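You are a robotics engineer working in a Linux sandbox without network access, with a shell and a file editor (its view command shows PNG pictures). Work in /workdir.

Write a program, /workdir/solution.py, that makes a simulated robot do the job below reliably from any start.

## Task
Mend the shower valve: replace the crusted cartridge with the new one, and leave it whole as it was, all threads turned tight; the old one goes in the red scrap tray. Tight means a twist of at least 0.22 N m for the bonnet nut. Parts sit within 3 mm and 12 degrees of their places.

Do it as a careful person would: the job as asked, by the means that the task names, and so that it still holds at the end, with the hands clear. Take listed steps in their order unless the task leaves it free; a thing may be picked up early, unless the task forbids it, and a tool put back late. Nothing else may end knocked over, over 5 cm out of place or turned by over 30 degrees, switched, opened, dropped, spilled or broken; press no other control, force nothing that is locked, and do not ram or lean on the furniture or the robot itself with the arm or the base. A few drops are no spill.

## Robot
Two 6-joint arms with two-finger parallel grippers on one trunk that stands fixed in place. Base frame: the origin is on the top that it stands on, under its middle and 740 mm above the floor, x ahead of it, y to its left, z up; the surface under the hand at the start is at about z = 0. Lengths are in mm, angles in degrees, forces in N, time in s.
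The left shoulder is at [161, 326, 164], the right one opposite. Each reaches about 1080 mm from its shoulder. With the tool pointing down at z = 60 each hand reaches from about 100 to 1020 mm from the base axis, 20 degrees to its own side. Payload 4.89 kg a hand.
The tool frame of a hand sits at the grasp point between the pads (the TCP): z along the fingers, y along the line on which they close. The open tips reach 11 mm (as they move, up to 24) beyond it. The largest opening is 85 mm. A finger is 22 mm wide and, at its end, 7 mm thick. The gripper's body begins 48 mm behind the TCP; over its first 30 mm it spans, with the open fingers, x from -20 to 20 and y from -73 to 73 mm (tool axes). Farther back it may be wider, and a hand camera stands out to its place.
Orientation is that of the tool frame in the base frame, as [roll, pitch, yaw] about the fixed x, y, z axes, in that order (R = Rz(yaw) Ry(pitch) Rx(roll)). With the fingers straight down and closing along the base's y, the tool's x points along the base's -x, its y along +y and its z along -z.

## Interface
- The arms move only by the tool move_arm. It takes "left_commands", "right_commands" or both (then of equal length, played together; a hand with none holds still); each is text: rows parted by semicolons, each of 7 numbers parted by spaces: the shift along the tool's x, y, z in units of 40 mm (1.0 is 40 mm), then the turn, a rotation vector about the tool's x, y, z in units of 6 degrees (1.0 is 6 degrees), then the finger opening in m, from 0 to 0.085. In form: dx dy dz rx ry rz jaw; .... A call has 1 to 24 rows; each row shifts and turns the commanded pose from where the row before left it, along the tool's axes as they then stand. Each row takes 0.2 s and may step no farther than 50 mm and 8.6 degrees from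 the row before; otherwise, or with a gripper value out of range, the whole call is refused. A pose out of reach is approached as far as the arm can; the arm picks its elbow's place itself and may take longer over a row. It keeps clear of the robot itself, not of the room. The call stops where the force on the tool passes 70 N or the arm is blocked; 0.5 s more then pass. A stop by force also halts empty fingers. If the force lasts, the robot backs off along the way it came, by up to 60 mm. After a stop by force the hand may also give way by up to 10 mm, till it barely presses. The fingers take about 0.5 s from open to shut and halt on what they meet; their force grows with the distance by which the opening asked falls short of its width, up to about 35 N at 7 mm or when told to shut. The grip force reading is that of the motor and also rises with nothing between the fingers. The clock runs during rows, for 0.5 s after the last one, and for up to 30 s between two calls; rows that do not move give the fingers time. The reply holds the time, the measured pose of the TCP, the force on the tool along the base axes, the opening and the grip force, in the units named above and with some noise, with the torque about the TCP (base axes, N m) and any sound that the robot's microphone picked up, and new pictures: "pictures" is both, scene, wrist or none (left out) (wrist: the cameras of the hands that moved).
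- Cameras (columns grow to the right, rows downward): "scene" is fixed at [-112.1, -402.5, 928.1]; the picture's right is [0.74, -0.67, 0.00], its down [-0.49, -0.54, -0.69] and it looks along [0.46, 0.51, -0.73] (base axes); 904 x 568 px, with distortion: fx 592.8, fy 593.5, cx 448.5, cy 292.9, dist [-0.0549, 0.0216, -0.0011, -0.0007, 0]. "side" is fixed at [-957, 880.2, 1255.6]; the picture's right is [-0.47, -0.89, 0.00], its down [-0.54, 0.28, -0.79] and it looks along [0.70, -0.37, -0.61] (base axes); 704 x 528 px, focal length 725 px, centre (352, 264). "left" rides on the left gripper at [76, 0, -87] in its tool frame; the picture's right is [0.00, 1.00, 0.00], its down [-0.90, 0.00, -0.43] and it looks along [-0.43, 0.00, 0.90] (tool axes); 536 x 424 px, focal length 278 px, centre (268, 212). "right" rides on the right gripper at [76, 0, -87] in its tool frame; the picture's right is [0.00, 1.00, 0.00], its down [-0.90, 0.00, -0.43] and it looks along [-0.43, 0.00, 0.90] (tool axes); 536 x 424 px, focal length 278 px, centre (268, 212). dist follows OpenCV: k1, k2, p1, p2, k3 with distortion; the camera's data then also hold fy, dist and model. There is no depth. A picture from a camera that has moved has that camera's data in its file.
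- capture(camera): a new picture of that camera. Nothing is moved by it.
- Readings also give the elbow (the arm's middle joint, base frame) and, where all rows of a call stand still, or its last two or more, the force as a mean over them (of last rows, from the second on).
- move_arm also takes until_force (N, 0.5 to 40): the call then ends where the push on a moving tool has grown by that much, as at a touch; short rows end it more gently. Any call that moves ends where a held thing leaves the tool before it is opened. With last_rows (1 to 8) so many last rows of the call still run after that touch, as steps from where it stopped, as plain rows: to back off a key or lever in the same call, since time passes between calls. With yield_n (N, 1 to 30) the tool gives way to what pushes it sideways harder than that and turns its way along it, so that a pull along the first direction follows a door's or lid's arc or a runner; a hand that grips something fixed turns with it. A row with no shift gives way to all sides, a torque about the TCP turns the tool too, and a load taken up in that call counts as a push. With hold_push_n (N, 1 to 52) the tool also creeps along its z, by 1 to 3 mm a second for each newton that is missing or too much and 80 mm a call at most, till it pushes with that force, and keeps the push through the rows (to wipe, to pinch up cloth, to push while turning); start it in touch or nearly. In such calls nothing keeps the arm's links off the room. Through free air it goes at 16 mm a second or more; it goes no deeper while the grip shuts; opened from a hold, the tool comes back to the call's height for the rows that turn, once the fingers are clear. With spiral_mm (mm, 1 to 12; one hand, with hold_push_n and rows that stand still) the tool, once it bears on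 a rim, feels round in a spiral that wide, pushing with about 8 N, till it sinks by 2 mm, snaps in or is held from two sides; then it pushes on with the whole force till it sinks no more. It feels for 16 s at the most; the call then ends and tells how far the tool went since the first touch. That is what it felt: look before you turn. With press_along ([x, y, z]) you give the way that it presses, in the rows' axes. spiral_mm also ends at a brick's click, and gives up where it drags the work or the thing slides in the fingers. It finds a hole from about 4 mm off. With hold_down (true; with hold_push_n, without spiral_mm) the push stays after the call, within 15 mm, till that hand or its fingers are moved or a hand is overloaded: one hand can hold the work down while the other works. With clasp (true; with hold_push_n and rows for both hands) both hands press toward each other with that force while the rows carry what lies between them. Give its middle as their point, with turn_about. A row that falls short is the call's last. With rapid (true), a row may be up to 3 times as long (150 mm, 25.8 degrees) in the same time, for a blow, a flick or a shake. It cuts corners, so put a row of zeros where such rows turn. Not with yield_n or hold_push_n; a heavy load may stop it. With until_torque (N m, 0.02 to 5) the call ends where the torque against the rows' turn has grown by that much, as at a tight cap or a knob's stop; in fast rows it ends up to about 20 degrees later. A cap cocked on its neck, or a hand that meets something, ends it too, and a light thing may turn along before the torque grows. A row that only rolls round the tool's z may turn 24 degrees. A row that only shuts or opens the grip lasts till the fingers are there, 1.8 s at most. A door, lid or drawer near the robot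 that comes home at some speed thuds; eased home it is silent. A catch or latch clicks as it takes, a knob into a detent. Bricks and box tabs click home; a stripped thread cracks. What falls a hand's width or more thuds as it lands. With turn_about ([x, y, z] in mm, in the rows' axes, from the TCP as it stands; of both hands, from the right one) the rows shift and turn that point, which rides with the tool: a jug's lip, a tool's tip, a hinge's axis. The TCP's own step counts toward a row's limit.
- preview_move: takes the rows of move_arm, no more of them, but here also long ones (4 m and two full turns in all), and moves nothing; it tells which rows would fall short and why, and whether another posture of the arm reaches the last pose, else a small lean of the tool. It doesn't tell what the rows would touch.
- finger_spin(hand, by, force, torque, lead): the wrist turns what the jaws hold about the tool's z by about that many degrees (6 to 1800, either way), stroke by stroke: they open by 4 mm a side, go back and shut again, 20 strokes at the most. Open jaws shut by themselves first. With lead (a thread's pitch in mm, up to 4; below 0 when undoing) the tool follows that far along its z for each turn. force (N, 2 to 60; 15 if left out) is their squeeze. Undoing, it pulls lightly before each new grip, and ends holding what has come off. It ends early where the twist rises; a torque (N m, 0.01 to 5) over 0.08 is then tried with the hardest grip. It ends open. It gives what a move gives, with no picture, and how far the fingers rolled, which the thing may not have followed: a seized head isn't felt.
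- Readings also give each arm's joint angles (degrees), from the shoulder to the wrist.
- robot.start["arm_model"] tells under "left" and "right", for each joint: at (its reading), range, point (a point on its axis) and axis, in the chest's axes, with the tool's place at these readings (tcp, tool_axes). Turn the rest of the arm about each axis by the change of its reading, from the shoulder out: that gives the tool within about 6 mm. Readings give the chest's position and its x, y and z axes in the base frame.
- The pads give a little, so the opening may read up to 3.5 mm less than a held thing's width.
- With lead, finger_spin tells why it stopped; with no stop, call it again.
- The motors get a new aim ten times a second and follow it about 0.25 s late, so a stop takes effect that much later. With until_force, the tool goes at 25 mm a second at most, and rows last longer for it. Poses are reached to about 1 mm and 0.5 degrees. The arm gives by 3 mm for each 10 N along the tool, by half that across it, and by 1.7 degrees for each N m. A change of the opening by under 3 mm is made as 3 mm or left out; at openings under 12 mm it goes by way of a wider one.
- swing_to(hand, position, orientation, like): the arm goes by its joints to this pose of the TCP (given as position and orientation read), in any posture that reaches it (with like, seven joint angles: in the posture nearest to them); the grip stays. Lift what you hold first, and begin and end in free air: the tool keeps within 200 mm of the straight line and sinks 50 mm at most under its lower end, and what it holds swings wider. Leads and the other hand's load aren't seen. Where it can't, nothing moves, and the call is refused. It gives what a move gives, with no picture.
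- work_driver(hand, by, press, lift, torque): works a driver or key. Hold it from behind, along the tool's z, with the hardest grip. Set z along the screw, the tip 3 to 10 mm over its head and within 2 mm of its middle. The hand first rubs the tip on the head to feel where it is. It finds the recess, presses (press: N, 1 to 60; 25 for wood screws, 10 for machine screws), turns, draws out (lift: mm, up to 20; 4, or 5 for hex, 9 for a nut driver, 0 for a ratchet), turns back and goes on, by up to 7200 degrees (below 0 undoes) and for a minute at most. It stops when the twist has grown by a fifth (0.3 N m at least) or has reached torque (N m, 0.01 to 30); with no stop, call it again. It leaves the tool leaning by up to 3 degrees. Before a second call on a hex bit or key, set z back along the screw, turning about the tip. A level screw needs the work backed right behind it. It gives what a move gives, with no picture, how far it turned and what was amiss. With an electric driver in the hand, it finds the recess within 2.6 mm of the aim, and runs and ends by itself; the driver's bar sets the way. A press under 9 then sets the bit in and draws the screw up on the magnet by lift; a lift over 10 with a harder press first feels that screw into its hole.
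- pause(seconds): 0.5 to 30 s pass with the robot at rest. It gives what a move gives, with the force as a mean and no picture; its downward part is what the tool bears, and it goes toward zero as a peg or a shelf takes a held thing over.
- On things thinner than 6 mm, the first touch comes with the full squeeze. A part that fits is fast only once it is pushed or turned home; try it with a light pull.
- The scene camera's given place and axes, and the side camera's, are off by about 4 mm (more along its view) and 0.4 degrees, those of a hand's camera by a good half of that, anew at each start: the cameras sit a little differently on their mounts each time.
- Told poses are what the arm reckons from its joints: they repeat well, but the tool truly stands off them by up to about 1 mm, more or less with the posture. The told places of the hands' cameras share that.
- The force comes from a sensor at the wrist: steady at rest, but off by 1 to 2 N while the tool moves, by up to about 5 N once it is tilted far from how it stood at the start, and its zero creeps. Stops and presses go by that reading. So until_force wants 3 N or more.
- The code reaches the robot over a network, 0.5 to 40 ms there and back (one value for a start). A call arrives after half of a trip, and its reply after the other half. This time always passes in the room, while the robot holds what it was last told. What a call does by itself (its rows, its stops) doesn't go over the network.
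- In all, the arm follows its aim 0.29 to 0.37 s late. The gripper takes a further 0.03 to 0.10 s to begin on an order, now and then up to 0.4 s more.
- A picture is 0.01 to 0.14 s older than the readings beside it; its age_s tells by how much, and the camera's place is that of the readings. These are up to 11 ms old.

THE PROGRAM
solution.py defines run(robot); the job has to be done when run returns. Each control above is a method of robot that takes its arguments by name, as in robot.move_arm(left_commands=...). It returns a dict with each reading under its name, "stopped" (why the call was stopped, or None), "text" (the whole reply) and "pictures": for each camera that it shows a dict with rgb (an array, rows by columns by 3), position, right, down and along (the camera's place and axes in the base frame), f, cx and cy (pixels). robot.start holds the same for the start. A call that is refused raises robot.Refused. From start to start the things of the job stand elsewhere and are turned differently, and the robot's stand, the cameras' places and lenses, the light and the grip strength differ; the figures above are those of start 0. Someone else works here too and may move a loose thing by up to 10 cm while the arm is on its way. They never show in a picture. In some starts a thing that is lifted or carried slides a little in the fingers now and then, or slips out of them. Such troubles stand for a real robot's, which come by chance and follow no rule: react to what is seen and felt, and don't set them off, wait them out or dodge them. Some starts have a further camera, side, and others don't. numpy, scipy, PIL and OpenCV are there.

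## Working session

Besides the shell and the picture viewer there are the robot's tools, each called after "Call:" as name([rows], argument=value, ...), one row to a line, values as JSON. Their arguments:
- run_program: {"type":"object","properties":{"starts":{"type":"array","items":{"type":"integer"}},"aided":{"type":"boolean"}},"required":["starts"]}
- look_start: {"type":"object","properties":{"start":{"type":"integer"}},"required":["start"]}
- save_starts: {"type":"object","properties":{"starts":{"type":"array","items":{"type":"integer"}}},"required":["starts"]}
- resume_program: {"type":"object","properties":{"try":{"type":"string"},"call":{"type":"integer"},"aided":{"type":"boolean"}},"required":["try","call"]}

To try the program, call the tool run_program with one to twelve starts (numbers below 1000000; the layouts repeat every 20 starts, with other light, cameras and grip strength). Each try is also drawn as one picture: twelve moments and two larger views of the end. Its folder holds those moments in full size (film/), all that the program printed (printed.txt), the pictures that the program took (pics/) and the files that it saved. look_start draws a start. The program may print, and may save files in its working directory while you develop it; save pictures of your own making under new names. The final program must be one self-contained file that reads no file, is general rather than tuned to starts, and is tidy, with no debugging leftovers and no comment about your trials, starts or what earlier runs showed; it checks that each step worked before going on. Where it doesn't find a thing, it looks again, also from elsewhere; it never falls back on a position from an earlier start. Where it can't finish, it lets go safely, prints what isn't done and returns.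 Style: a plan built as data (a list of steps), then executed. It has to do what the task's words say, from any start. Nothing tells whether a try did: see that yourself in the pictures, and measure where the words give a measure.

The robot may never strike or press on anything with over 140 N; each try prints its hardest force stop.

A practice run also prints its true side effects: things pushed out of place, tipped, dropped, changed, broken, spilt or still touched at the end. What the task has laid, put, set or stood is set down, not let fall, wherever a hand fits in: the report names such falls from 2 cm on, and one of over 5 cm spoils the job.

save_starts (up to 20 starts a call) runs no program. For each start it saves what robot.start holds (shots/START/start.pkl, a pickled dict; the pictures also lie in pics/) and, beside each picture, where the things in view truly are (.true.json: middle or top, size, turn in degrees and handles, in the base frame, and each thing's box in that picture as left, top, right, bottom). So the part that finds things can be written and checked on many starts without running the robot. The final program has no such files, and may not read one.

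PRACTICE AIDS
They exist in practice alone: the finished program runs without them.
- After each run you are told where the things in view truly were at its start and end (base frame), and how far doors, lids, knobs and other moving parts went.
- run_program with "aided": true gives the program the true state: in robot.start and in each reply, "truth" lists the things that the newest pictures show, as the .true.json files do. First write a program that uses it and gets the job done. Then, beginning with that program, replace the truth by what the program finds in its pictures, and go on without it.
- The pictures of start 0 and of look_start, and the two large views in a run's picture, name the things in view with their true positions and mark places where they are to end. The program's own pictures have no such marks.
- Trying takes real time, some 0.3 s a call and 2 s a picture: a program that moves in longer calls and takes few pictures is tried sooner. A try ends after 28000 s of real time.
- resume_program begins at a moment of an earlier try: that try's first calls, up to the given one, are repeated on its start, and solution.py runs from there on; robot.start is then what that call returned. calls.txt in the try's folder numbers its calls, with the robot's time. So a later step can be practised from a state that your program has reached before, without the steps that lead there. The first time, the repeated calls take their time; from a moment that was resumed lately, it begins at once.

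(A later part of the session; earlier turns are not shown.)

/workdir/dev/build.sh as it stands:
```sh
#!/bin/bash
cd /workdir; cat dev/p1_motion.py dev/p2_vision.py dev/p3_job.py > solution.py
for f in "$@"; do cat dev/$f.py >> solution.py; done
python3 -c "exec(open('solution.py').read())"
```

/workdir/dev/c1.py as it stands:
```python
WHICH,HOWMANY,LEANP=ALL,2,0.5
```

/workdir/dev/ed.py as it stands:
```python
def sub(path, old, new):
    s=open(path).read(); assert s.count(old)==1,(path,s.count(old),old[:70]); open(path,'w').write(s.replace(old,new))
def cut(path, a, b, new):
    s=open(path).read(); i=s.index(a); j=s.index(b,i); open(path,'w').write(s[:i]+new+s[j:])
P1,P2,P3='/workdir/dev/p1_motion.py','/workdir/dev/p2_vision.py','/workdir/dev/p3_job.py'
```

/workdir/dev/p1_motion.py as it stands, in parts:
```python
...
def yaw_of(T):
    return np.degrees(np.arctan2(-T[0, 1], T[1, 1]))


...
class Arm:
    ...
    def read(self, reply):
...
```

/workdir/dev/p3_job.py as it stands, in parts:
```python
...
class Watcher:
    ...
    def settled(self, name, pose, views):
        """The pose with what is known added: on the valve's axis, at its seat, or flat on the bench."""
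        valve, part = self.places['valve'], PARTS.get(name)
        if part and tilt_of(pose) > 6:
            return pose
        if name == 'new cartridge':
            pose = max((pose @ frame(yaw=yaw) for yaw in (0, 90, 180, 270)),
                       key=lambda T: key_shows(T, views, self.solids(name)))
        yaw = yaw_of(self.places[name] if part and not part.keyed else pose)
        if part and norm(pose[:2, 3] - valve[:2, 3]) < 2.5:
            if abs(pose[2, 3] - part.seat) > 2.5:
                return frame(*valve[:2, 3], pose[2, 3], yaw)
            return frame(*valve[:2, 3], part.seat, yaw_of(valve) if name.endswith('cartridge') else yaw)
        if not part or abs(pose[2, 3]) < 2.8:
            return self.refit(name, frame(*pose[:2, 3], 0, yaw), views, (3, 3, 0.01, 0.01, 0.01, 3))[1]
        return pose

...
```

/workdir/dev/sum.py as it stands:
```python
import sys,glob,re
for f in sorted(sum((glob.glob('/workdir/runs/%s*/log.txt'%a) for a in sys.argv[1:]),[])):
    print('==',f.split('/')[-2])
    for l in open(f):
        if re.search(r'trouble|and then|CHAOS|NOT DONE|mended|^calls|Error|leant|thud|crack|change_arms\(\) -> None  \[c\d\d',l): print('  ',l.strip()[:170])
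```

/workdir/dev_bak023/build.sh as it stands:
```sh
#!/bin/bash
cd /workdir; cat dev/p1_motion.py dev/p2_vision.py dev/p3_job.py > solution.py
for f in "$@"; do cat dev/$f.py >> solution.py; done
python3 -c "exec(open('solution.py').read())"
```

```bash
cd /workdir && cut -c1-220 runs/030_start4/log.txt | sed -n '14,140p'
```

```text
take the handle off
    recognise(handle, [309.88 190.42  97.5 ], [2]) -> (0.92, <310.2 190.9 98.8 y0 t2>)  [c55 v17 0.0s] v17
    locate(handle) -> <309.9 190.4 97.5 y0 t0>  [c55 v17 0.2s] mid [282.38 190.24 113.8 ] TRUE [282.0, 190.0, 113.0] y0.0 t2
    choose_grasps(handle, <309.9 190.4 97.5 y0 t0>, [60]) -> [8]  [c55 v17 0.5s] tool <309.9 190.4 125.5 y0 t0> w36
    lower(-6.00, 5) -> True  [c70 v21 0.0s] at <172.1 192.6 -0.9 y-0 t0> F [ 0.5 -0.4  1. ]
    recognise(handle, [171.5  192.04   0.  ], [2]) -> (0.91, <172.0 193.1 0.7 y0 t1>)  [c79 v24 0.0s] v24
    locate(handle) -> <172.1 192.2 0.0 y-0 t0>  [c79 v24 0.3s] mid [144.58 192.3   16.3 ] TRUE [144.0, 192.0, 16.0] y0.0 t0
take the sleeve off
    recognise(sleeve, [309.88 190.42  50.  ], [2]) -> (0.97, <310.2 190.3 50.5 y-0 t0>)  [c85 v26 0.0s] v26
    locate(sleeve) -> <309.9 190.4 50.0 y0 t0>  [c85 v26 0.2s] mid [309.88 190.42  72.15] TRUE [310.0, 190.0, 72.0] y0.0 t0
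    choose_grasps(sleeve, <309.9 190.4 50.0 y0 t0>, [60]) -> [22]  [c85 v26 1.3s] tool <309.9 190.4 80.0 y15 t0> w60
   [92 148s move_arm] heard: pop
    lower(-6.00, 5) -> True  [c100 v30 0.0s] at <504.2 448.4 -0.1 y0 t0> F [-0.1  0.   1.2]
    recognise(sleeve, [504. 448.   0.], [2]) -> (0.97, <503.9 448.5 0.4 y1 t0>)  [c109 v33 0.0s] v33
    locate(sleeve) -> <504.3 448.3 0.0 y0 t0>  [c109 v33 0.3s] mid [504.29 448.29  22.15] TRUE [504.0, 448.0, 22.0] y0.0 t0
unscrew the bonnet nut
    recognise(nut, [309.88 190.42  55.  ], [2]) -> (0.90, <310.0 190.1 56.1 y2 t0>)  [c115 v35 0.0s] v35
    locate(nut) -> <309.9 190.4 55.0 y0 t0>  [c115 v35 0.3s] mid [309.88 190.42  71.15] TRUE [310.0, 190.0, 71.0] y0.0 t0
    choose_grasps(nut, <309.9 190.4 55.0 y0 t0>, [60]) -> [22]  [c115 v35 1.3s] tool <309.9 190.4 80.0 y-150 t0> w54
    unscrew(55.00) -> None  [c194 v37 0.2s] 
    lower(-6.00, 5) -> True  [c202 v39 0.0s] at <208.4 -23.9 -0.4 y0 t0> F [ 0.3 -0.2  1.5]
    recognise(nut, [208. -24.   0.], [2]) -> (0.90, <208.9 -23.6 1.4 y3 t0>)  [c211 v42 0.0s] v42
    locate(nut) -> <208.9 -23.9 0.0 y2 t0>  [c211 v42 0.3s] mid [208.92 -23.93  16.15] TRUE [208.0, -24.0, 16.0] y-30.0 t0
put the crusted cartridge in the scrap tray
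    recognise(tray, [331.02 471.47   0.  ], [2]) -> (0.86, <330.2 473.2 -2.3 y168 t1>)  [c217 v44 0.0s] v44
    locate(tray) -> <330.8 473.8 -0.0 y168 t0>  [c217 v44 0.3s] mid [330.82 473.78  15.  ] TRUE [329.0, 474.0, 4.0] y-13.0 tNone
    recognise(old cartridge, [309.88 190.42  36.  ], [2]) -> (0.93, <310.2 190.4 36.7 y0 t0>)  [c223 v46 0.0s] v46
    locate(old cartridge) -> <309.9 190.4 36.0 y0 t0>  [c223 v46 0.2s] mid [308.13 190.41  77.2 ] TRUE [308.0, 190.0, 77.0] y0.0 t0
    choose_grasps(old cartridge, <309.9 190.4 36.0 y0 t0>, [180]) -> [8]  [c223 v46 1.3s] tool <309.9 190.4 92.0 y0 t0> w35
    lower(-2.00, 5) -> True  [c238 v50 0.0s] at <331.5 474.0 4.2 y47 t0> F [0.7 0.2 2.2]
    recognise(tray, [330.82 473.78  -0.  ], [2]) -> (0.85, <328.3 474.7 -1.3 y168 t1>)  [c247 v53 0.5s] v53
    locate(tray) -> <328.8 474.4 -0.0 y168 t0>  [c247 v53 0.7s] mid [328.8  474.41  15.  ] TRUE [329.0, 474.0, 4.0] y-13.0 tNone
    recognise(old cartridge, [330.82 473.78   4.  ], [2]) -> (0.90, <331.8 474.0 5.0 y48 t0>)  [c253 v55 0.1s] v55
    locate(old cartridge) -> <331.8 474.0 5.0 y48 t0>  [c253 v55 0.2s] mid [330.48 472.74  46.17] TRUE [331.0, 472.0, 45.0] y47.0 t0
put the new cartridge in
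    recognise(new cartridge, [323.05 -21.56   0.  ], [3]) -> (0.84, <322.9 -21.3 0.6 y152 t0>)  [c262 v58 15.3s] v58
    locate(new cartridge) -> <322.9 -21.3 0.0 y153 t0>  [c262 v58 15.7s] mid [324.43 -22.12  41.2 ] TRUE [324.0, -23.0, 41.0] y152.0 t0
    choose_grasps(new cartridge, <322.9 -21.3 0.0 y153 t0>, [1]) -> [6]  [c262 v58 0.1s] tool <322.9 -21.3 56.0 y153 t0> w35
    lower(31.00, 10) -> True  [c278 v62 0.0s] at <310.1 189.8 36.0 y0 t0> F [0.  0.  1.7]
    recognise(new cartridge, [309.88 190.42  36.  ], [3]) -> (0.90, <310.2 190.1 36.8 y0 t0>)  [c289 v65 0.1s] v65
    locate(new cartridge) -> <309.9 190.4 36.0 y0 t0>  [c289 v65 0.4s] mid [308.13 190.41  77.2 ] TRUE [308.0, 190.0, 77.0] y0.0 t0
    choose_grasps(new cartridge, <309.9 190.4 36.0 y0 t0>, [1]) -> [8]  [c289 v65 0.1s] tool <309.9 190.4 92.0 y0 t0> w35
    press(new cartridge, <309.9 190.4 36.0 y0 t0>) -> 35.40  [c294 v65 0.1s] TRUE [308.0, 190.0, 77.0] y0.0 t0
screw the bonnet nut on tight
    recognise(nut, [208.92 -23.93   0.  ], [2]) -> (0.90, <208.9 -23.3 0.9 y-0 t1>)  [c300 v67 0.1s] v67
    locate(nut) -> <209.0 -23.5 0.0 y2 t0>  [c300 v67 0.3s] mid [208.98 -23.46  16.15] TRUE [208.0, -24.0, 16.0] y-30.0 t0
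    choose_grasps(nut, <209.0 -23.5 0.0 y2 t0>, [12]) -> [19]  [c300 v67 0.4s] tool <209.0 -23.5 25.0 y92 t0> w54
    lower(55.00, 10) -> True  [c315 v71 0.0s] at <310.2 190.7 60.3 y0 t0> F [ 1.5 -0.6 -0.5]
    recognise(nut, [309.88 190.42  60.  ], [2]) -> (0.89, <310.0 190.6 61.1 y-0 t1>)  [c324 v73 0.1s] v73
    locate(nut) -> <309.9 190.4 61.1 y0 t0>  [c324 v73 0.3s] mid [309.88 190.42  77.26] TRUE [310.0, 190.0, 76.0] y-32.0 t0
    choose_grasps(nut, <309.9 190.4 61.1 y0 t0>, [1]) -> [22]  [c324 v73 0.2s] tool <309.9 190.4 86.1 y-180 t0> w54
   [331 588s finger_spin] fingers rolled: 890.0 | strokes: 6
   [333 622s finger_spin] fingers rolled: 214.0 | strokes: 4 | stopped: the twist at the wrist rose to the torque asked for
      twist [ 0.74 -0.31  0.38] -> [0.02 0.16 0.77] F [1.  0.4 0.9]
    resists_twist() -> False  [c337 v75 0.0s] TRUE [310.0, 190.0, 71.0] y-50.0 t0
   [338 646s finger_spin] fingers rolled: 0.0 | strokes: 2 | stopped: the twist at the wrist rose to the torque asked for
      twist [-0.34  0.21  0.08] -> [-0.21  0.29  0.45] F [0.2 0.8 1.9]
    resists_twist() -> True  [c342 v75 0.0s] TRUE [310.0, 190.0, 71.0] y-55.0 t0
    choose_grasps(nut, <309.9 190.4 61.1 y0 t0>, [1]) -> [22]  [c343 v75 0.2s] tool <309.9 190.4 86.1 y-45 t0> w54
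    press(nut, <309.9 190.4 61.1 y0 t0>) -> 55.03  [c348 v75 0.2s] TRUE [310.0, 190.0, 71.0] y-55.0 t0
put the sleeve back
    recognise(sleeve, [504.29 448.29   0.  ], [2]) -> (0.97, <504.3 448.5 0.5 y1 t0>)  [c354 v77 0.0s] v77
    locate(sleeve) -> <504.5 448.2 0.0 y1 t0>  [c354 v77 0.3s] mid [504.5  448.21  22.15] TRUE [504.0, 448.0, 22.0] y0.0 t0
    choose_grasps(sleeve, <504.5 448.2 0.0 y1 t0>, [12]) -> [21]  [c354 v77 0.3s] tool <504.5 448.2 30.0 y-119 t0> w60
  trouble: stopped in row 5 (left hand): the held thing left the tool; the commanded pose is now the measured one
    let_go() -> None  [c369 v80 0.0s] 
    recognise(sleeve, [456.31 384.71   0.  ], [2]) -> (0.97, <582.8 411.3 44.6 y178 t180>)  [c375 v82 1.4s] v82
    recognise(sleeve, [582.81 411.29  44.58], [2]) -> (0.90, <582.4 411.2 44.6 y-178 t180>)  [c381 v84 1.3s] v84
    locate(sleeve) -> <582.4 411.2 44.6 y-178 t180>  [c381 v84 3.1s] mid [582.29 411.23  22.43] TRUE [582.0, 411.0, 22.0] y-1.0 t180
    choose_grasps(sleeve, <582.4 411.2 44.6 y-178 t180>, [324], False) -> [287]  [c381 v84 6.6s] tool <582.3 411.2 22.4 y75 t60> w60
      travel True <263.8 -103.5 52.5 y-0 t30> -> <264.1 -103.7 52.4 y-0 t30> 3.5s
      held 0.93 0.99 moved [-5.91  0.02  4.36] tilt 0.5 w 58.9 v88 <241.4 -103.8 52.1 y0 t90>
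    lower(24.00, 5) -> True  [c397 v88 0.0s] at <241.4 -104.1 29.5 y-0 t90> F [0.6 1.4 2.6]
    recognise(sleeve, [ 241.85 -104.03   30.  ], [2]) -> (0.91, <234.5 -111.5 29.9 y0 t90>)  [c406 v91 0.9s] v91
    locate(sleeve) -> <234.5 -111.5 29.9 y0 t90>  [c406 v91 1.1s] mid [ 256.69 -111.49   29.98] TRUE [256.0, -110.0, 30.0] y0.0 t90
    choose_grasps(sleeve, <234.5 -111.5 29.9 y0 t90>, [216], False) -> [40]  [c406 v91 5.1s] tool <256.7 -111.5 30.0 y-180 t30> w60
    lower(-6.00, 5) -> True  [c422 v95 0.0s] at <263.8 -104.5 -0.4 y90 t0> F [3.6 2.4 0.7]
    recognise(sleeve, [ 264. -104.    0.], [2]) -> (0.97, <264.6 -104.5 0.2 y90 t0>)  [c431 v98 0.0s] v98
    locate(sleeve) -> <264.6 -104.6 0.0 y90 t0>  [c431 v98 0.3s] mid [ 264.6  -104.6    22.15] TRUE [264.0, -105.0, 22.0] y178.0 t0
    choose_grasps(sleeve, <264.6 -104.6 0.0 y90 t0>, [12]) -> [22]  [c431 v98 0.3s] tool <264.6 -104.6 30.0 y0 t0> w60
  trouble: stopped in row 9 (left hand): the held thing left the tool; the commanded pose is now the measured one
    let_go() -> None  [c446 v101 0.0s] 
    recognise(sleeve, [287.88  46.59   0.  ], [2]) -> (0.97, <306.6 32.7 0.3 y-0 t0>)  [c452 v103 0.2s] v103
    locate(sleeve) -> <307.0 32.6 0.0 y44 t0>  [c452 v103 0.5s] mid [306.97  32.62  22.15] TRUE [307.0, 33.0, 22.0] y139.0 t0
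    choose_grasps(sleeve, <307.0 32.6 0.0 y44 t0>, [12]) -> [12]  [c452 v103 0.2s] tool <307.0 32.6 30.0 y89 t0> w60
    lower(46.00, 10) -> True  [c467 v107 0.0s] at <310.5 190.7 85.7 y0 t0> F [ 0.1  0.6 -0.4]
      held 0.73 0.89 moved [-3.71 -0.06  0.85] tilt 5.8 w 58.9 v108 <310.5 190.8 85.7 y0 t0>
  trouble: the sleeve has slid in the fingers
    lower(-6.00, 5) -> True  [c479 v111 0.0s] at <263.3 -103.7 0.1 y0 t0> F [0.5 0.7 0.1]
    let_go() -> None  [c482 v112 0.9s] 
    recognise(sleeve, [ 264. -104.    0.], [2]) -> (0.96, <261.5 -105.6 0.4 y-1 t0>)  [c488 v114 0.0s] v114
    locate(sleeve) -> <261.6 -105.7 0.0 y-0 t0>  [c488 v114 0.2s] mid [ 261.55 -105.71   22.15] TRUE [261.0, -106.0, 22.0] y100.0 t0
    choose_grasps(sleeve, <261.6 -105.7 0.0 y-0 t0>, [12]) -> [22]  [c488 v114 0.3s] tool <261.6 -105.7 30.0 y-30 t0> w60
    lower(46.00, 10) -> True  [c503 v118 0.0s] at <310.6 190.2 51.2 y-0 t0> F [0.4 0.2 0.4]
    recognise(sleeve, [309.88 190.42  51.  ], [2]) -> (0.96, <310.6 190.3 51.8 y-0 t0>)  [c511 v120 0.0s] v120
    locate(sleeve) -> <309.9 190.4 50.0 y0 t0>  [c511 v120 0.2s] mid [309.88 190.42  72.15] TRUE [310.0, 190.0, 73.0] y99.0 t0
    choose_grasps(sleeve, <309.9 190.4 50.0 y0 t0>, [1]) -> [22]  [c511 v120 0.1s] tool <309.9 190.4 80.0 y60 t0> w60
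   [515 921s move_arm] heard: snap
    press(sleeve, <309.9 190.4 50.0 y0 t0>) -> 50.03  [c516 v120 0.2s] TRUE [310.0, 190.0, 72.0] y99.0 t0
put the handle back
    recognise(handle, [172.08 192.2    0.  ], [2]) -> (0.92, <172.2 192.5 0.4 y0 t1>)  [c522 v122 0.0s] v122
    locate(handle) -> <172.1 192.3 0.0 y0 t0>  [c522 v122 0.3s] mid [144.62 192.28  16.3 ] TRUE [144.0, 192.0, 16.0] y0.0 t0
    choose_grasps(handle, <172.1 192.3 0.0 y0 t0>, [1]) -> [7]  [c522 v122 0.1s] tool <172.1 192.3 28.0 y0 t0> w36
    lower(92.50, 10) -> True  [c537 v126 0.0s] at <310.1 190.2 98.0 y0 t0> F [0.8 0.  1.3]
    recognise(handle, [309.88 190.42  97.5 ], [2]) -> (0.93, <310.0 189.6 98.6 y-1 t1>)  [c545 v128 0.0s] v128
    locate(handle) -> <309.9 190.4 97.5 y-1 t0>  [c545 v128 0.2s] mid [282.39 190.69 113.8 ] TRUE [282.0, 190.0, 114.0] y-1.0 t0
    choose_grasps(handle, <309.9 190.4 97.5 y-1 t0>, [1]) -> [8]  [c545 v128 0.1s] tool <309.9 190.4 125.5 y-1 t0> w36
    press(handle, <309.9 190.4 97.5 y-1 t0>) -> 97.40  [c550 v128 0.1s] TRUE [282.0, 190.0, 114.0] y-1.0 t0
take the hands clear
the valve is mended
calls 552 time 966.2 cpu 98
```

```bash
cd /workdir && cat > /tmp/e.py <<'EOF'
exec(open('/workdir/dev/ed.py').read())
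sub(P3,'''        yaw = yaw_of(self.places[name] if part and not part.keyed else pose)
''','''        is_round = part and not part.keyed
        yaw = yaw_of(self.places[name] if is_round else pose)
''')
sub(P3,"views, (3, 3, 0.01, 0.01, 0.01, 3))[1]","views, (3, 3, 0.01, 0.01, 0.01, 0.01 if is_round else 3))[1]")
EOF
python3 /tmp/e.py && echo "WHICH,HOWMANY,LEANP=['handle off','handle on'],2,0.8" > dev/c1.py && dev/build.sh spy log chaos c1
```

```text
(no output)
```

Call:
run_program(starts=[8,9,10,11], aided=true)

```text
start 8: the program ran to its end; ended at 668 s after 285 calls; force stops 0; side effects: none; picture: runs/031_start8/film.png
truly, at the start (base frame, mm): new cartridge middle [280.0, -104.0, 41.0], turned -131.0 degrees; lever handle middle [282.0, 140.0, 113.0], turned -90.0 degrees; trim sleeve middle [310.0, 140.0, 72.0], turned -90.0 degrees; red scrap tray top [254.0, 418.0, 4.0], turned -98.0 degrees; scrap tray middle [254.0, 418.0, 15.0], turned -98.0 degrees; green coil middle [510.0, 680.0, 14.0], turned -173.0 degrees; leaflet middle [586.0, 234.0, 133.0], turned -106.0 degrees
truly, at the end (base frame, mm): new cartridge middle [280.0, -104.0, 41.0], turned -131.0 degrees; lever handle middle [349.0, -74.0, 13.0], turned 17.0 degrees; bonnet nut middle [310.0, 140.0, 71.0], turned -90.0 degrees; trim sleeve middle [310.0, 140.0, 72.0], turned -90.0 degrees; crusted cartridge middle [308.0, 140.0, 77.0], turned -90.0 degrees; red scrap tray top [254.0, 418.0, 4.0], turned -98.0 degrees; leaflet middle [586.0, 234.0, 133.0], turned -106.0 degrees; scrap tray middle [254.0, 418.0, 15.0], turned -98.0 degrees
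NOT DONE: take the handle off; take the sleeve off; unscrew the bonnet nut; put  | calls 285 time 668.1 cpu 214 | troubles 7

start 9: the program ran to its end; ended at 356 s after 207 calls; force stops 0; side effects: none; picture: runs/031_start9/film.png
truly, at the start (base frame, mm): new cartridge middle [157.0, -318.0, 41.0], turned -45.0 degrees; lever handle middle [282.0, -110.0, 113.0], turned -90.0 degrees; trim sleeve middle [310.0, -110.0, 72.0], turned -90.0 degrees; red scrap tray top [201.0, 170.0, 4.0], turned -78.0 degrees; leaflet middle [554.0, -196.0, 133.0], turned -100.0 degrees
truly, at the end (base frame, mm): new cartridge middle [157.0, -318.0, 41.0], turned -45.0 degrees; lever handle middle [340.0, -182.0, 29.0], turned -76.0 degrees; trim sleeve middle [310.0, -110.0, 72.0], turned -90.0 degrees; crusted cartridge middle [308.0, -110.0, 77.0], turned -90.0 degrees; red scrap tray top [201.0, 170.0, 4.0], turned -78.0 degrees; leaflet middle [554.0, -196.0, 133.0], turned -100.0 degrees; scrap tray middle [201.0, 170.0, 15.0], turned -78.0 degrees
NOT DONE: take the handle off; take the sleeve off; unscrew the bonnet nut; put  | calls 207 time 356.1 cpu 35 | troubles 7

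start 10: the program ran to its end; ended at 1156 s after 636 calls; force stops 1, the hardest at 70 N; side effects: none; picture: runs/031_start10/film.png
truly, at the start (base frame, mm): new cartridge middle [286.0, -90.0, 41.0], turned 103.0 degrees; lever handle middle [232.0, 140.0, 113.0], turned -90.0 degrees; trim sleeve middle [260.0, 140.0, 72.0], turned -90.0 degrees; red scrap tray top [315.0, 432.0, 4.0], turned -113.0 degrees; leaflet middle [545.0, 50.0, 133.0], turned -81.0 degrees; green coil middle [460.0, 680.0, 14.0], turned -173.0 degrees; scrap tray middle [315.0, 432.0, 15.0], turned -113.0 degrees
truly, at the end (base frame, mm): new cartridge middle [258.0, 140.0, 77.0], turned -93.0 degrees; lever handle middle [231.0, 140.0, 114.0], turned -90.0 degrees; trim sleeve middle [260.0, 140.0, 72.0], turned -90.0 degrees; crusted cartridge middle [317.0, 447.0, 45.0], turned 164.0 degrees; red scrap tray top [313.0, 460.0, 4.0], turned -100.0 degrees; leaflet middle [545.0, 50.0, 133.0], turned -81.0 degrees
the valve is mended | calls 636 time 1156.2 cpu 164 | troubles 6

start 11: the program ran to its end; ended at 1255 s after 839 calls; force stops 1, the hardest at 70 N; side effects: none; picture: runs/031_start11/film.png
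truly, at the start (base frame, mm): new cartridge middle [317.0, -188.0, 41.0], turned 99.0 degrees; lever handle middle [282.0, 40.0, 113.0], turned -90.0 degrees; trim sleeve middle [310.0, 40.0, 72.0], turned -90.0 degrees; red scrap tray top [258.0, 350.0, 4.0], turned -122.0 degrees; leaflet middle [561.0, -45.0, 133.0], turned -108.0 degrees; green coil middle [510.0, 580.0, 14.0], turned -173.0 degrees
truly, at the end (base frame, mm): new cartridge middle [308.0, 40.0, 77.0], turned -89.0 degrees; lever handle middle [282.0, 40.0, 114.0], turned -90.0 degrees; trim sleeve middle [310.0, 40.0, 72.0], turned -95.0 degrees; crusted cartridge middle [258.0, 352.0, 45.0], turned 177.0 degrees; red scrap tray top [258.0, 350.0, 4.0], turned -122.0 degrees; leaflet middle [561.0, -45.0, 133.0], turned -108.0 degrees
the valve is mended | calls 839 time 1255.5 cpu 176 | troubles 5
```

```bash
cd /workdir && python3 dev/sum.py 031
```

```text
== 031_start10
   CHAOS plan {np.str_('handle on'), np.str_('handle off')}
   CHAOS drop handle off <345.7 47.6 109.7 y1 t33>
   trouble: the held thing left the tool
   trouble: stopped in row 1 (left hand): the force on the tool passed its limit at 70 N (the readings are from after the stop); the commanded pose is now the measured one
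   trouble: stopped in row 1 (left hand): the held thing left the tool; the commanded pose is now the measured one
   [439 784s move_arm] heard: thud
   CHAOS drop handle on <311.5 178.2 167.9 y-4 t24>
   trouble: the held thing left the tool
   trouble: no way to the handle
   change_arms() -> None  [c488 v111 0.0s]
   trouble: stopped in row 5 (right hand): the held thing left the tool; the commanded pose is now the measured one
   the valve is mended
   calls 636 time 1156.2 cpu 164
== 031_start11
   CHAOS plan {np.str_('handle on'), np.str_('handle off')}
   CHAOS drop handle off <339.7 90.6 152.3 y2 t24>
   trouble: the held thing left the tool
   trouble: stopped in row 1 (left hand): the force on the tool passed its limit at 70 N (the readings are from after the stop); the commanded pose is now the measured one
   trouble: no way to set the old cartridge down
   change_arms() -> None  [c541 v80 0.0s]
   trouble: the sleeve has slid in the fingers
   CHAOS drop handle on <495.3 281.9 58.0 y1 t32>
   trouble: the held thing left the tool
   the valve is mended
   calls 839 time 1255.5 cpu 176
== 031_start8
   CHAOS plan {np.str_('handle on'), np.str_('handle off')}
   CHAOS drop handle off <395.8 -7.4 71.9 y1 t22>
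   trouble: the held thing left the tool
   trouble: no way to the handle
   change_arms() -> None  [c85 v22 0.0s]
   trouble: no way to the handle
   change_arms() -> None  [c133 v36 0.0s]
   trouble: no way to the handle
   change_arms() -> None  [c156 v42 0.0s]
   trouble: no way to the handle
   change_arms() -> None  [c205 v56 0.0s]
   trouble: no way to the handle
   change_arms() -> None  [c224 v61 0.0s]
   trouble: no way to the handle
   change_arms() -> None  [c272 v75 0.0s]
   NOT DONE: take the handle off; take the sleeve off; unscrew the bonnet nut; put the crusted cartridge in the scrap tray; put the new cartridge in; screw the bonnet nut on
   calls 285 time 668.1 cpu 214
== 031_start9
   CHAOS plan {np.str_('handle on'), np.str_('handle off')}
   [78 124s move_arm] heard: thud
   CHAOS drop handle off <339.7 -189.9 153.2 y2 t27>
   trouble: the held thing left the tool
   trouble: no way to the handle
   change_arms() -> None  [c93 v22 0.0s]
   trouble: no way to the handle
   change_arms() -> None  [c112 v27 0.0s]
   trouble: no way to the handle
   change_arms() -> None  [c131 v32 0.0s]
   trouble: no way to the handle
   change_arms() -> None  [c155 v38 0.0s]
   trouble: no way to the handle
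   change_arms() -> None  [c174 v43 0.0s]
   trouble: no way to the handle
   change_arms() -> None  [c198 v49 0.0s]
   NOT DONE: take the handle off; take the sleeve off; unscrew the bonnet nut; put the crusted cartridge in the scrap tray; put the new cartridge in; screw the bonnet nut on
   calls 207 time 356.1 cpu 35
```

```bash
cd /workdir && for s in 8 9; do cut -c1-200 runs/031_start$s/log.txt | sed -n '/CHAOS drop/,+9p'; done; cut -c1-200 runs/031_start10/log.txt | sed -n '/CHAOS drop handle off/,+26p'; python3 dev/pk.py runs/031_start8/v021.pkl runs/031_start8/v022.pkl runs/031_start9/v021.pkl runs/031_start9/v022.pkl -c 2
```

```text
  CHAOS drop handle off <395.8 -7.4 71.9 y1 t22>
  trouble: the held thing left the tool
    let_go() -> None  [c75 v20 0.0s] 
    recognise(handle, [395.85  -7.3    0.  ], [2]) -> (0.89, <371.6 -49.7 17.9 y106 t90>)  [c81 v22 2.2s] v22
    recognise(new cartridge, [ 281.59 -104.65    0.  ], [2]) -> (0.86, <281.4 -104.6 0.6 y14 t0>)  [c81 v22 2.0s] v22
    locate(handle) -> <371.6 -49.7 17.9 y106 t90>  [c81 v22 4.4s] mid [350.49 -73.32  13.21] TRUE [349.0, -74.0, 13.0] y107.0 t90
    choose_grasps(handle, <371.6 -49.7 17.9 y106 t90>, [540], False) -> [0]  [c81 v22 0.0s] []
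  trouble: no way to the handle
    let_go() -> None  [c83 v22 0.0s] 
    change_arms() -> None  [c85 v22 0.0s] 
  CHAOS drop handle off <339.7 -189.9 153.2 y2 t27>
  trouble: the held thing left the tool
    let_go() -> None  [c83 v20 0.0s] 
    recognise(handle, [ 339.73 -189.79    0.  ], [2]) -> (0.91, <368.2 -175.1 12.6 y13 t0>)  [c89 v22 5.8s] v22
    locate(handle) -> <368.2 -175.1 12.6 y13 t0>  [c89 v22 6.0s] mid [ 341.34 -181.37   28.84] TRUE [340.0, -182.0, 29.0] y14.0 t2
    choose_grasps(handle, <368.2 -175.1 12.6 y13 t0>, [60]) -> [0]  [c89 v22 0.0s] []
    choose_grasps(handle, <368.2 -175.1 12.6 y13 t0>, [60], False) -> [0]  [c89 v22 0.3s] []
  trouble: no way to the handle
    let_go() -> None  [c91 v22 0.0s] 
    change_arms() -> None  [c93 v22 0.0s] 
  CHAOS drop handle off <345.7 47.6 109.7 y1 t33>
  trouble: the held thing left the tool
    let_go() -> None  [c75 v20 0.0s] 
    recognise(handle, [345.71  47.61   0.  ], [2]) -> (0.87, <421.5 39.3 18.0 y98 t90>)  [c81 v22 2.7s] v22
    recognise(handle, [421.5   39.28  17.97], [2]) -> (0.89, <422.3 39.4 17.9 y100 t90>)  [c87 v24 3.3s] v24
    locate(handle) -> <422.3 39.4 17.9 y100 t90>  [c87 v24 6.3s] mid [398.79  18.2   13.18] TRUE [397.0, 18.0, 13.0] y101.0 t90
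    choose_grasps(handle, <422.3 39.4 17.9 y100 t90>, [540], False) -> [2]  [c87 v24 0.4s] tool <377.6 6.3 26.4 y-169 t10> w8
      travel True <459.9 371.8 59.9 y150 t60> -> <460.1 371.6 60.1 y150 t60> 1.7s
    lower(3.00, 5) -> True  [c104 v28 0.0s] at <499.3 345.6 7.6 y-30 t30> F [-1.9  0.2  1.7]
    recognise(handle, [499.89 345.3    9.  ], [2]) -> (0.93, <500.8 351.8 0.3 y-31 t0>)  [c113 v31 1.0s] v31
    locate(handle) -> <500.7 352.0 0.0 y-31 t0>  [c113 v31 1.3s] mid [477.16 366.23  16.3 ] TRUE [477.0, 366.0, 16.0] y-31.0 t0
take the sleeve off
    recognise(sleeve, [259.81 140.18  50.  ], [2]) -> (0.97, <259.9 139.9 50.6 y0 t1>)  [c119 v33 0.0s] v33
    locate(sleeve) -> <259.8 140.2 50.0 y-0 t0>  [c119 v33 0.3s] mid [259.81 140.18  72.15] TRUE [260.0, 140.0, 72.0] y0.0 t0
    choose_grasps(sleeve, <259.8 140.2 50.0 y-0 t0>, [60]) -> [22]  [c119 v33 1.2s] tool <259.8 140.2 80.0 y-30 t0> w60
   [127 220s move_arm] heard: pop
    lower(-6.00, 5) -> True  [c134 v37 0.0s] at <384.3 -64.5 -0.4 y-0 t0> F [-0.6  0.   1.3]
    recognise(sleeve, [384. -64.   0.], [2]) -> (0.97, <383.9 -63.4 0.7 y0 t1>)  [c143 v40 0.0s] v40
    locate(sleeve) -> <384.2 -63.9 0.0 y-0 t0>  [c143 v40 0.2s] mid [384.22 -63.9   22.15] TRUE [384.0, -64.0, 22.0] y0.0 t0
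unscrew the bonnet nut
    recognise(nut, [259.81 140.18  55.  ], [2]) -> (0.89, <260.2 140.0 56.1 y-1 t0>)  [c149 v42 0.1s] v42
    locate(nut) -> <259.8 140.2 55.0 y-0 t0>  [c149 v42 0.2s] mid [259.81 140.18  71.15] TRUE [260.0, 140.0, 71.0] y0.0 t0
    choose_grasps(nut, <259.8 140.2 55.0 y-0 t0>, [60]) -> [22]  [c149 v42 1.3s] tool <259.8 140.2 80.0 y-30 t0> w54
    unscrew(55.00) -> None  [c207 v44 0.1s] 
    lower(-6.00, 5) -> True  [c215 v46 0.0s] at <208.1 -184.6 0.1 y-0 t0> F [-0.1 -0.4  1. ]
    recognise(nut, [ 208. -184.    0.], [2]) -> (0.89, <208.3 -183.8 0.9 y-0 t0>)  [c224 v49 0.0s] v49
    locate(nut) -> <208.5 -183.9 0.0 y-0 t0>  [c224 v49 0.3s] mid [ 208.45 -183.85   16.15] TRUE [208.0, -184.0, 16.0] y-30.0 t0
```

View /workdir/dev/a.png

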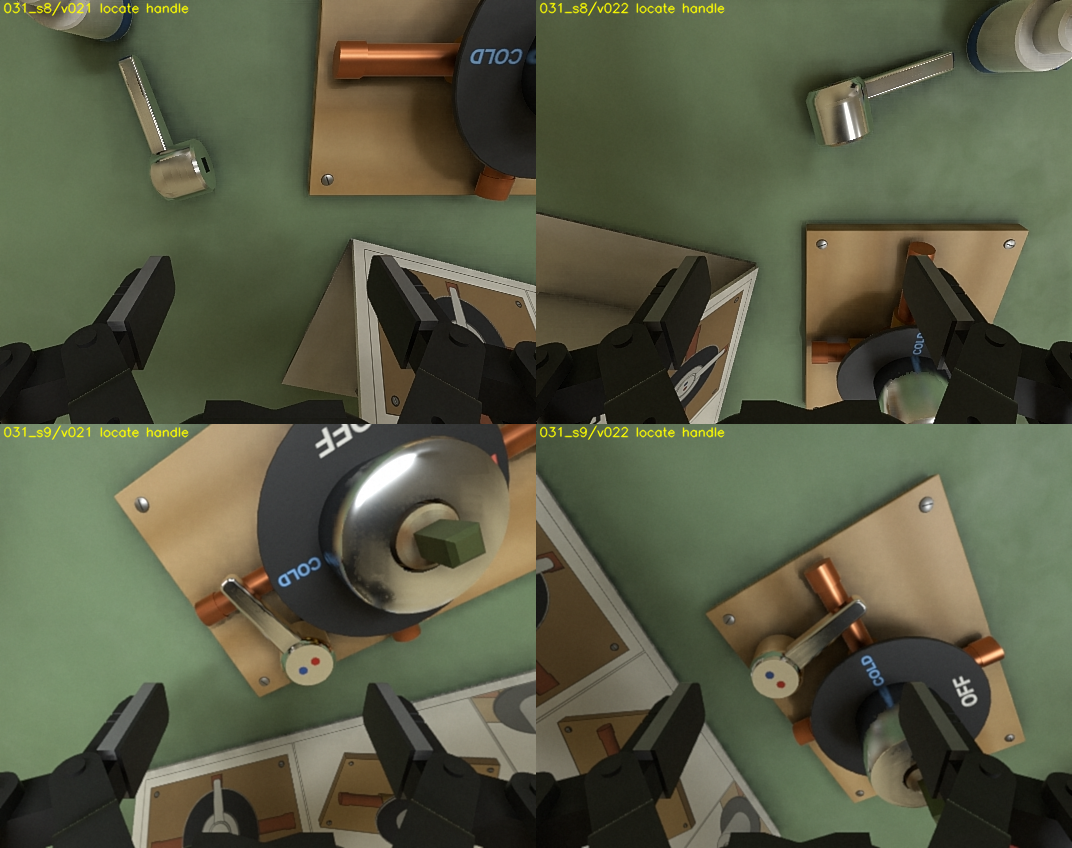

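```bash
cd /workdir && for s in 10 11; do echo == $s; cut -c1-220 runs/031_start$s/log.txt | grep -B7 -A9 "70 N (the" | head -30; done; echo; cut -c1-220 runs/031_start10/log.txt | sed -n '/CHAOS drop handle on/,$p'
```

```text
== 10
    lower(55.00, 10) -> True  [c327 v78 0.0s] at <260.0 139.5 60.1 y-0 t0> F [-0.7 -0.2  2.1]
    recognise(nut, [259.81 140.18  60.  ], [2]) -> (0.90, <260.0 140.0 61.5 y-0 t0>)  [c335 v80 0.0s] v80
    locate(nut) -> <259.8 140.2 61.5 y-0 t0>  [c335 v80 0.2s] mid [259.81 140.18  77.61] TRUE [260.0, 140.0, 76.0] y-31.0 t0
    choose_grasps(nut, <259.8 140.2 61.5 y-0 t0>, [1]) -> [22]  [c335 v80 0.1s] tool <259.8 140.2 86.5 y-0 t0> w54
   [342 627s finger_spin] fingers rolled: 1080.0 | strokes: 7
   [344 650s finger_spin] fingers rolled: 12.0 | strokes: 2 | stopped: the twist at the wrist rose to the torque asked for
    resists_twist() raised, calls 345-346 TRUE [260.0, 140.0, 71.0] y-48.0 t0
  trouble: stopped in row 1 (left hand): the force on the tool passed its limit at 70 N (the readings are from after the stop); the commanded pose is now the measured one
    let_go() -> None  [c349 v82 0.0s] 
    recognise(nut, [259.81 140.18  61.46], [2]) -> (0.89, <260.1 139.9 56.2 y0 t0>)  [c355 v84 0.0s] v84
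    locate(nut) -> <259.8 140.2 55.0 y-0 t0>  [c355 v84 0.2s] mid [259.81 140.18  71.15] TRUE [260.0, 140.0, 71.0] y-48.0 t0
    choose_grasps(nut, <259.8 140.2 55.0 y-0 t0>, [1]) -> [17]  [c355 v84 0.1s] tool <259.8 140.2 80.0 y-120 t0> w54
   [362 682s finger_spin] fingers rolled: 0.0 | strokes: 2 | stopped: the twist at the wrist rose to the torque asked for
      twist [ 0.06 -0.1   0.04] -> [0.29 0.29 0.  ] F [ 3.4 -2.9  0.4]
    resists_twist() -> True  [c366 v86 0.0s] TRUE [260.0, 140.0, 71.0] y-50.0 t0
    choose_grasps(nut, <259.8 140.2 55.0 y-0 t0>, [1]) -> [17]  [c367 v86 0.1s] tool <259.8 140.2 80.0 y-120 t0> w54
    press(nut, <259.8 140.2 55.0 y-0 t0>) -> 54.83  [c372 v86 0.1s] TRUE [260.0, 140.0, 71.0] y-50.0 t0
== 11
    lower(-6.00, 5) -> True  [c186 v54 0.0s] at <200.5 -183.9 -0.5 y-0 t0> F [-0.7 -0.3  0.2]
    recognise(sleeve, [ 200. -184.    0.], [2]) -> (0.96, <200.8 -183.4 0.2 y-0 t1>)  [c195 v57 0.0s] v57
    locate(sleeve) -> <200.6 -183.9 0.0 y-0 t0>  [c195 v57 0.3s] mid [ 200.58 -183.86   22.15] TRUE [201.0, -183.0, 22.0] y0.0 t0
unscrew the bonnet nut
    recognise(nut, [309.58  39.42  55.  ], [2]) -> (0.90, <310.0 39.3 56.0 y-1 t1>)  [c201 v59 0.0s] v59
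    locate(nut) -> <309.6 39.4 55.0 y-0 t0>  [c201 v59 0.3s] mid [309.58  39.42  71.15] TRUE [310.0, 40.0, 71.0] y0.0 t0
    choose_grasps(nut, <309.6 39.4 55.0 y-0 t0>, [60]) -> [22]  [c201 v59 1.3s] tool <309.6 39.4 80.0 y15 t0> w54
  trouble: stopped in row 1 (left hand): the force on the tool passed its limit at 70 N (the readings are from after the stop); the commanded pose is now the measured one
    let_go() -> None  [c211 v61 0.0s] 
    recognise(nut, [309.58  39.42  55.  ], [2]) -> (0.89, <309.8 39.3 56.1 y-1 t1>)  [c217 v63 0.0s] v63
    locate(nut) -> <309.6 39.4 55.0 y-0 t0>  [c217 v63 0.2s] mid [309.58  39.42  71.15] TRUE [310.0, 40.0, 71.0] y0.0 t0
    choose_grasps(nut, <309.6 39.4 55.0 y-0 t0>, [60]) -> [17]  [c217 v63 1.0s] tool <309.6 39.4 80.0 y90 t0> w54
    unscrew(55.00) -> None  [c345 v65 0.2s] 
      travel False <309.6 39.4 160.7 y120 t0> -> <128.0 192.2 47.2 y90 t0> 1.0s
      travel False <309.6 39.4 160.7 y120 t0> -> <128.1 192.2 47.2 y60 t0> 0.9s
      travel False <309.6 39.4 160.7 y120 t0> -> <127.9 192.2 47.2 y120 t0> 0.9s
    lower(-6.00, 5) -> True  [c401 v67 0.0s] at <608.8 263.3 -1.1 y-60 t0> F [-0.4  0.8  1.3]

  CHAOS drop handle on <311.5 178.2 167.9 y-4 t24>
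  trouble: the held thing left the tool
    let_go() -> None  [c444 v101 0.0s] 
    recognise(handle, [311.45 178.29   0.  ], [2]) -> (0.86, <335.8 97.6 76.7 y-84 t140>)  [c450 v103 34.9s] v103
    recognise(handle, [335.77  97.6   76.73], [2]) -> (0.97, <218.0 210.5 61.8 y148 t131>)  [c456 v105 31.1s] v105
    map_bench([4], handle) -> [3]  [c468 v109 0.4s] ([(244, 350), (245, 530), (365, 513)], [-742.0, -640.0])
      travel False <244.9 350.1 110.1 y-120 t0> -> <244.7 350.7 110.0 y150 t0> 0.5s
    recognise(handle, [244.67 350.67   0.  ], [2]) -> (0.88, <239.4 387.5 32.3 y-81 t179>)  [c484 v111 4.4s] v111
    recognise(old cartridge, [316.33 431.03   4.58], [2]) -> (0.90, <316.4 445.2 4.6 y-95 t0>)  [c484 v111 4.0s] v111
    locate(handle) -> <239.4 387.5 32.3 y-81 t179>  [c484 v111 76.2s] mid [243.78 360.11  16.39] TRUE [244.0, 360.0, 16.0] y-81.0 t180
    choose_grasps(handle, <239.4 387.5 32.3 y-81 t179>, [648], False) -> [0]  [c484 v111 0.3s] []
  trouble: no way to the handle
    let_go() -> None  [c486 v111 0.0s] 
    change_arms() -> None  [c488 v111 0.0s] 
    calibrate() -> [3]  [c497 v114 0.4s] <260.1 140.3 0.0 y-0 t0> mount [ 0.66 -0.73 -1.79]
    recognise(handle, [239.37 387.49  32.3 ], [2]) -> (0.86, <239.2 387.4 30.9 y-80 t178>)  [c503 v116 0.0s] v116
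    recognise(old cartridge, [316.4  445.17   4.58], [2]) -> (0.84, <316.4 445.5 4.4 y-97 t1>)  [c503 v116 0.0s] v116
    locate(handle) -> <239.2 387.4 30.9 y-80 t178>  [c503 v116 0.3s] mid [243.96 359.74  15.66] TRUE [244.0, 360.0, 16.0] y-81.0 t180
    choose_grasps(handle, <239.2 387.4 30.9 y-80 t178>, [648], False) -> [2]  [c503 v116 0.5s] tool <247.4 339.9 25.7 y100 t2> w13
      held 0.77 0.89 moved [-9.88 -0.26  6.03] tilt 19.7 w 13.9 v119 <238.8 387.7 79.2 y-80 t178>
    lower(26.60, 5) -> False  [c519 v120 0.0s] at <300.4 -80.1 27.9 y-180 t180> F [-0.7 -0.3  2.7]
    recognise(handle, [299.5  -80.02  32.6 ], [2]) -> (0.86, <289.8 -80.1 31.6 y-180 t179>)  [c528 v123 4.4s] v123
    locate(handle) -> <289.8 -80.1 31.6 y-180 t179>  [c528 v123 4.5s] mid [262.18 -80.21  15.61] TRUE [262.0, -80.0, 16.0] y-180.0 t180
    choose_grasps(handle, <289.8 -80.1 31.6 y-180 t179>, [648], False) -> [33]  [c528 v123 3.7s] tool <290.0 -90.8 38.7 y90 t45> w36
      confirm handle 0.89 4.1 v124 TRUE [262.0, -80.0, 16.0] y-180.0 t180
      confirm handle 0.67 1.9 v125 TRUE [262.0, -80.0, 16.0] y-180.0 t180
      held 0.73 0.96 moved [-5.38  0.05  5.09] tilt 0.2 w 35.7 v126 <289.3 -80.1 54.2 y-180 t179>
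      held 0.91 0.97 moved [2.18 0.39 0.53] tilt 7.8 w 35.7 v127 <379.1 -62.8 40.4 y92 t90>
    lower(12.00, 5) -> False  [c544 v127 0.0s] at <379.8 -64.0 13.2 y88 t90> F [-0.2 -0.8  3.8]
    recognise(handle, [379.09 -63.72  18.  ], [2]) -> (0.87, <380.3 -61.0 17.6 y92 t90>)  [c553 v130 2.5s] v130
    locate(handle) -> <380.3 -61.0 17.6 y92 t90>  [c553 v130 2.7s] mid [354.01 -78.46  12.94] TRUE [351.0, -78.0, 13.0] y94.0 t90
    choose_grasps(handle, <380.3 -61.0 17.6 y92 t90>, [540], False) -> [3]  [c553 v130 0.5s] tool <331.3 -87.2 26.2 y-177 t10> w8
  trouble: stopped in row 5 (right hand): the held thing left the tool; the commanded pose is now the measured one
    let_go() -> None  [c564 v132 0.0s] 
    recognise(handle, [380.45 -60.96   0.  ], [2]) -> (0.86, <370.9 -61.7 17.6 y92 t90>)  [c571 v134 2.2s] v134
    locate(handle) -> <370.9 -61.7 17.6 y92 t90>  [c571 v134 2.4s] mid [344.59 -79.16  12.92] TRUE [343.0, -79.0, 13.0] y93.0 t90
    choose_grasps(handle, <370.9 -61.7 17.6 y92 t90>, [540], False) -> [3]  [c571 v134 0.5s] tool <321.8 -87.8 26.1 y-177 t10> w8
      held 0.68 0.94 moved [-8.54  0.4  33.83] tilt 1.9 w 10.9 v138 <339.9 -158.1 30.1 y-30 t30>
    lower(3.00, 5) -> False  [c587 v138 0.0s] at <340.4 -158.9 3.3 y-30 t30> F [-0.1 -0.7  2.6]
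    recognise(handle, [ 339.89 -158.71    9.  ], [2]) -> (0.90, <342.4 -147.1 0.2 y-37 t0>)  [c597 v141 1.0s] v141
    locate(handle) -> <342.3 -147.3 0.0 y-37 t0>  [c597 v141 1.3s] mid [ 320.29 -130.72   16.3 ] TRUE [320.0, -130.0, 16.0] y-37.0 t0
    choose_grasps(handle, <342.3 -147.3 0.0 y-37 t0>, [1]) -> [10]  [c597 v141 0.1s] tool <342.3 -147.3 28.0 y-37 t0> w36
    lower(92.50, 10) -> True  [c612 v145 0.0s] at <260.3 140.5 117.1 y-0 t0> F [-0.1 -1.   2.4]
    lower(92.50, 10) -> True  [c615 v146 0.0s] at <260.1 140.2 117.0 y-0 t0> F [-0.2 -0.8  1.5]
    lower(92.50, 10) -> True  [c618 v147 0.0s] at <259.7 140.1 116.8 y-0 t0> F [ 0.  -0.7  1.6]
    lower(92.50, 10) -> True  [c621 v148 0.0s] at <259.2 139.7 98.3 y-0 t0> F [1.  0.5 1. ]
    recognise(handle, [260.08 140.27  97.5 ], [2]) -> (0.94, <259.1 140.3 98.5 y0 t1>)  [c629 v150 0.0s] v150
    locate(handle) -> <260.1 140.3 97.5 y0 t0>  [c629 v150 0.2s] mid [232.58 140.24 113.8 ] TRUE [231.0, 140.0, 114.0] y0.0 t0
    choose_grasps(handle, <260.1 140.3 97.5 y0 t0>, [1]) -> [10]  [c629 v150 0.1s] tool <260.1 140.3 125.5 y0 t0> w36
    press(handle, <260.1 140.3 97.5 y0 t0>) -> 97.40  [c634 v150 0.1s] TRUE [231.0, 140.0, 114.0] y0.0 t0
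take the hands clear
the valve is mended
calls 636 time 1156.2 cpu 164
```

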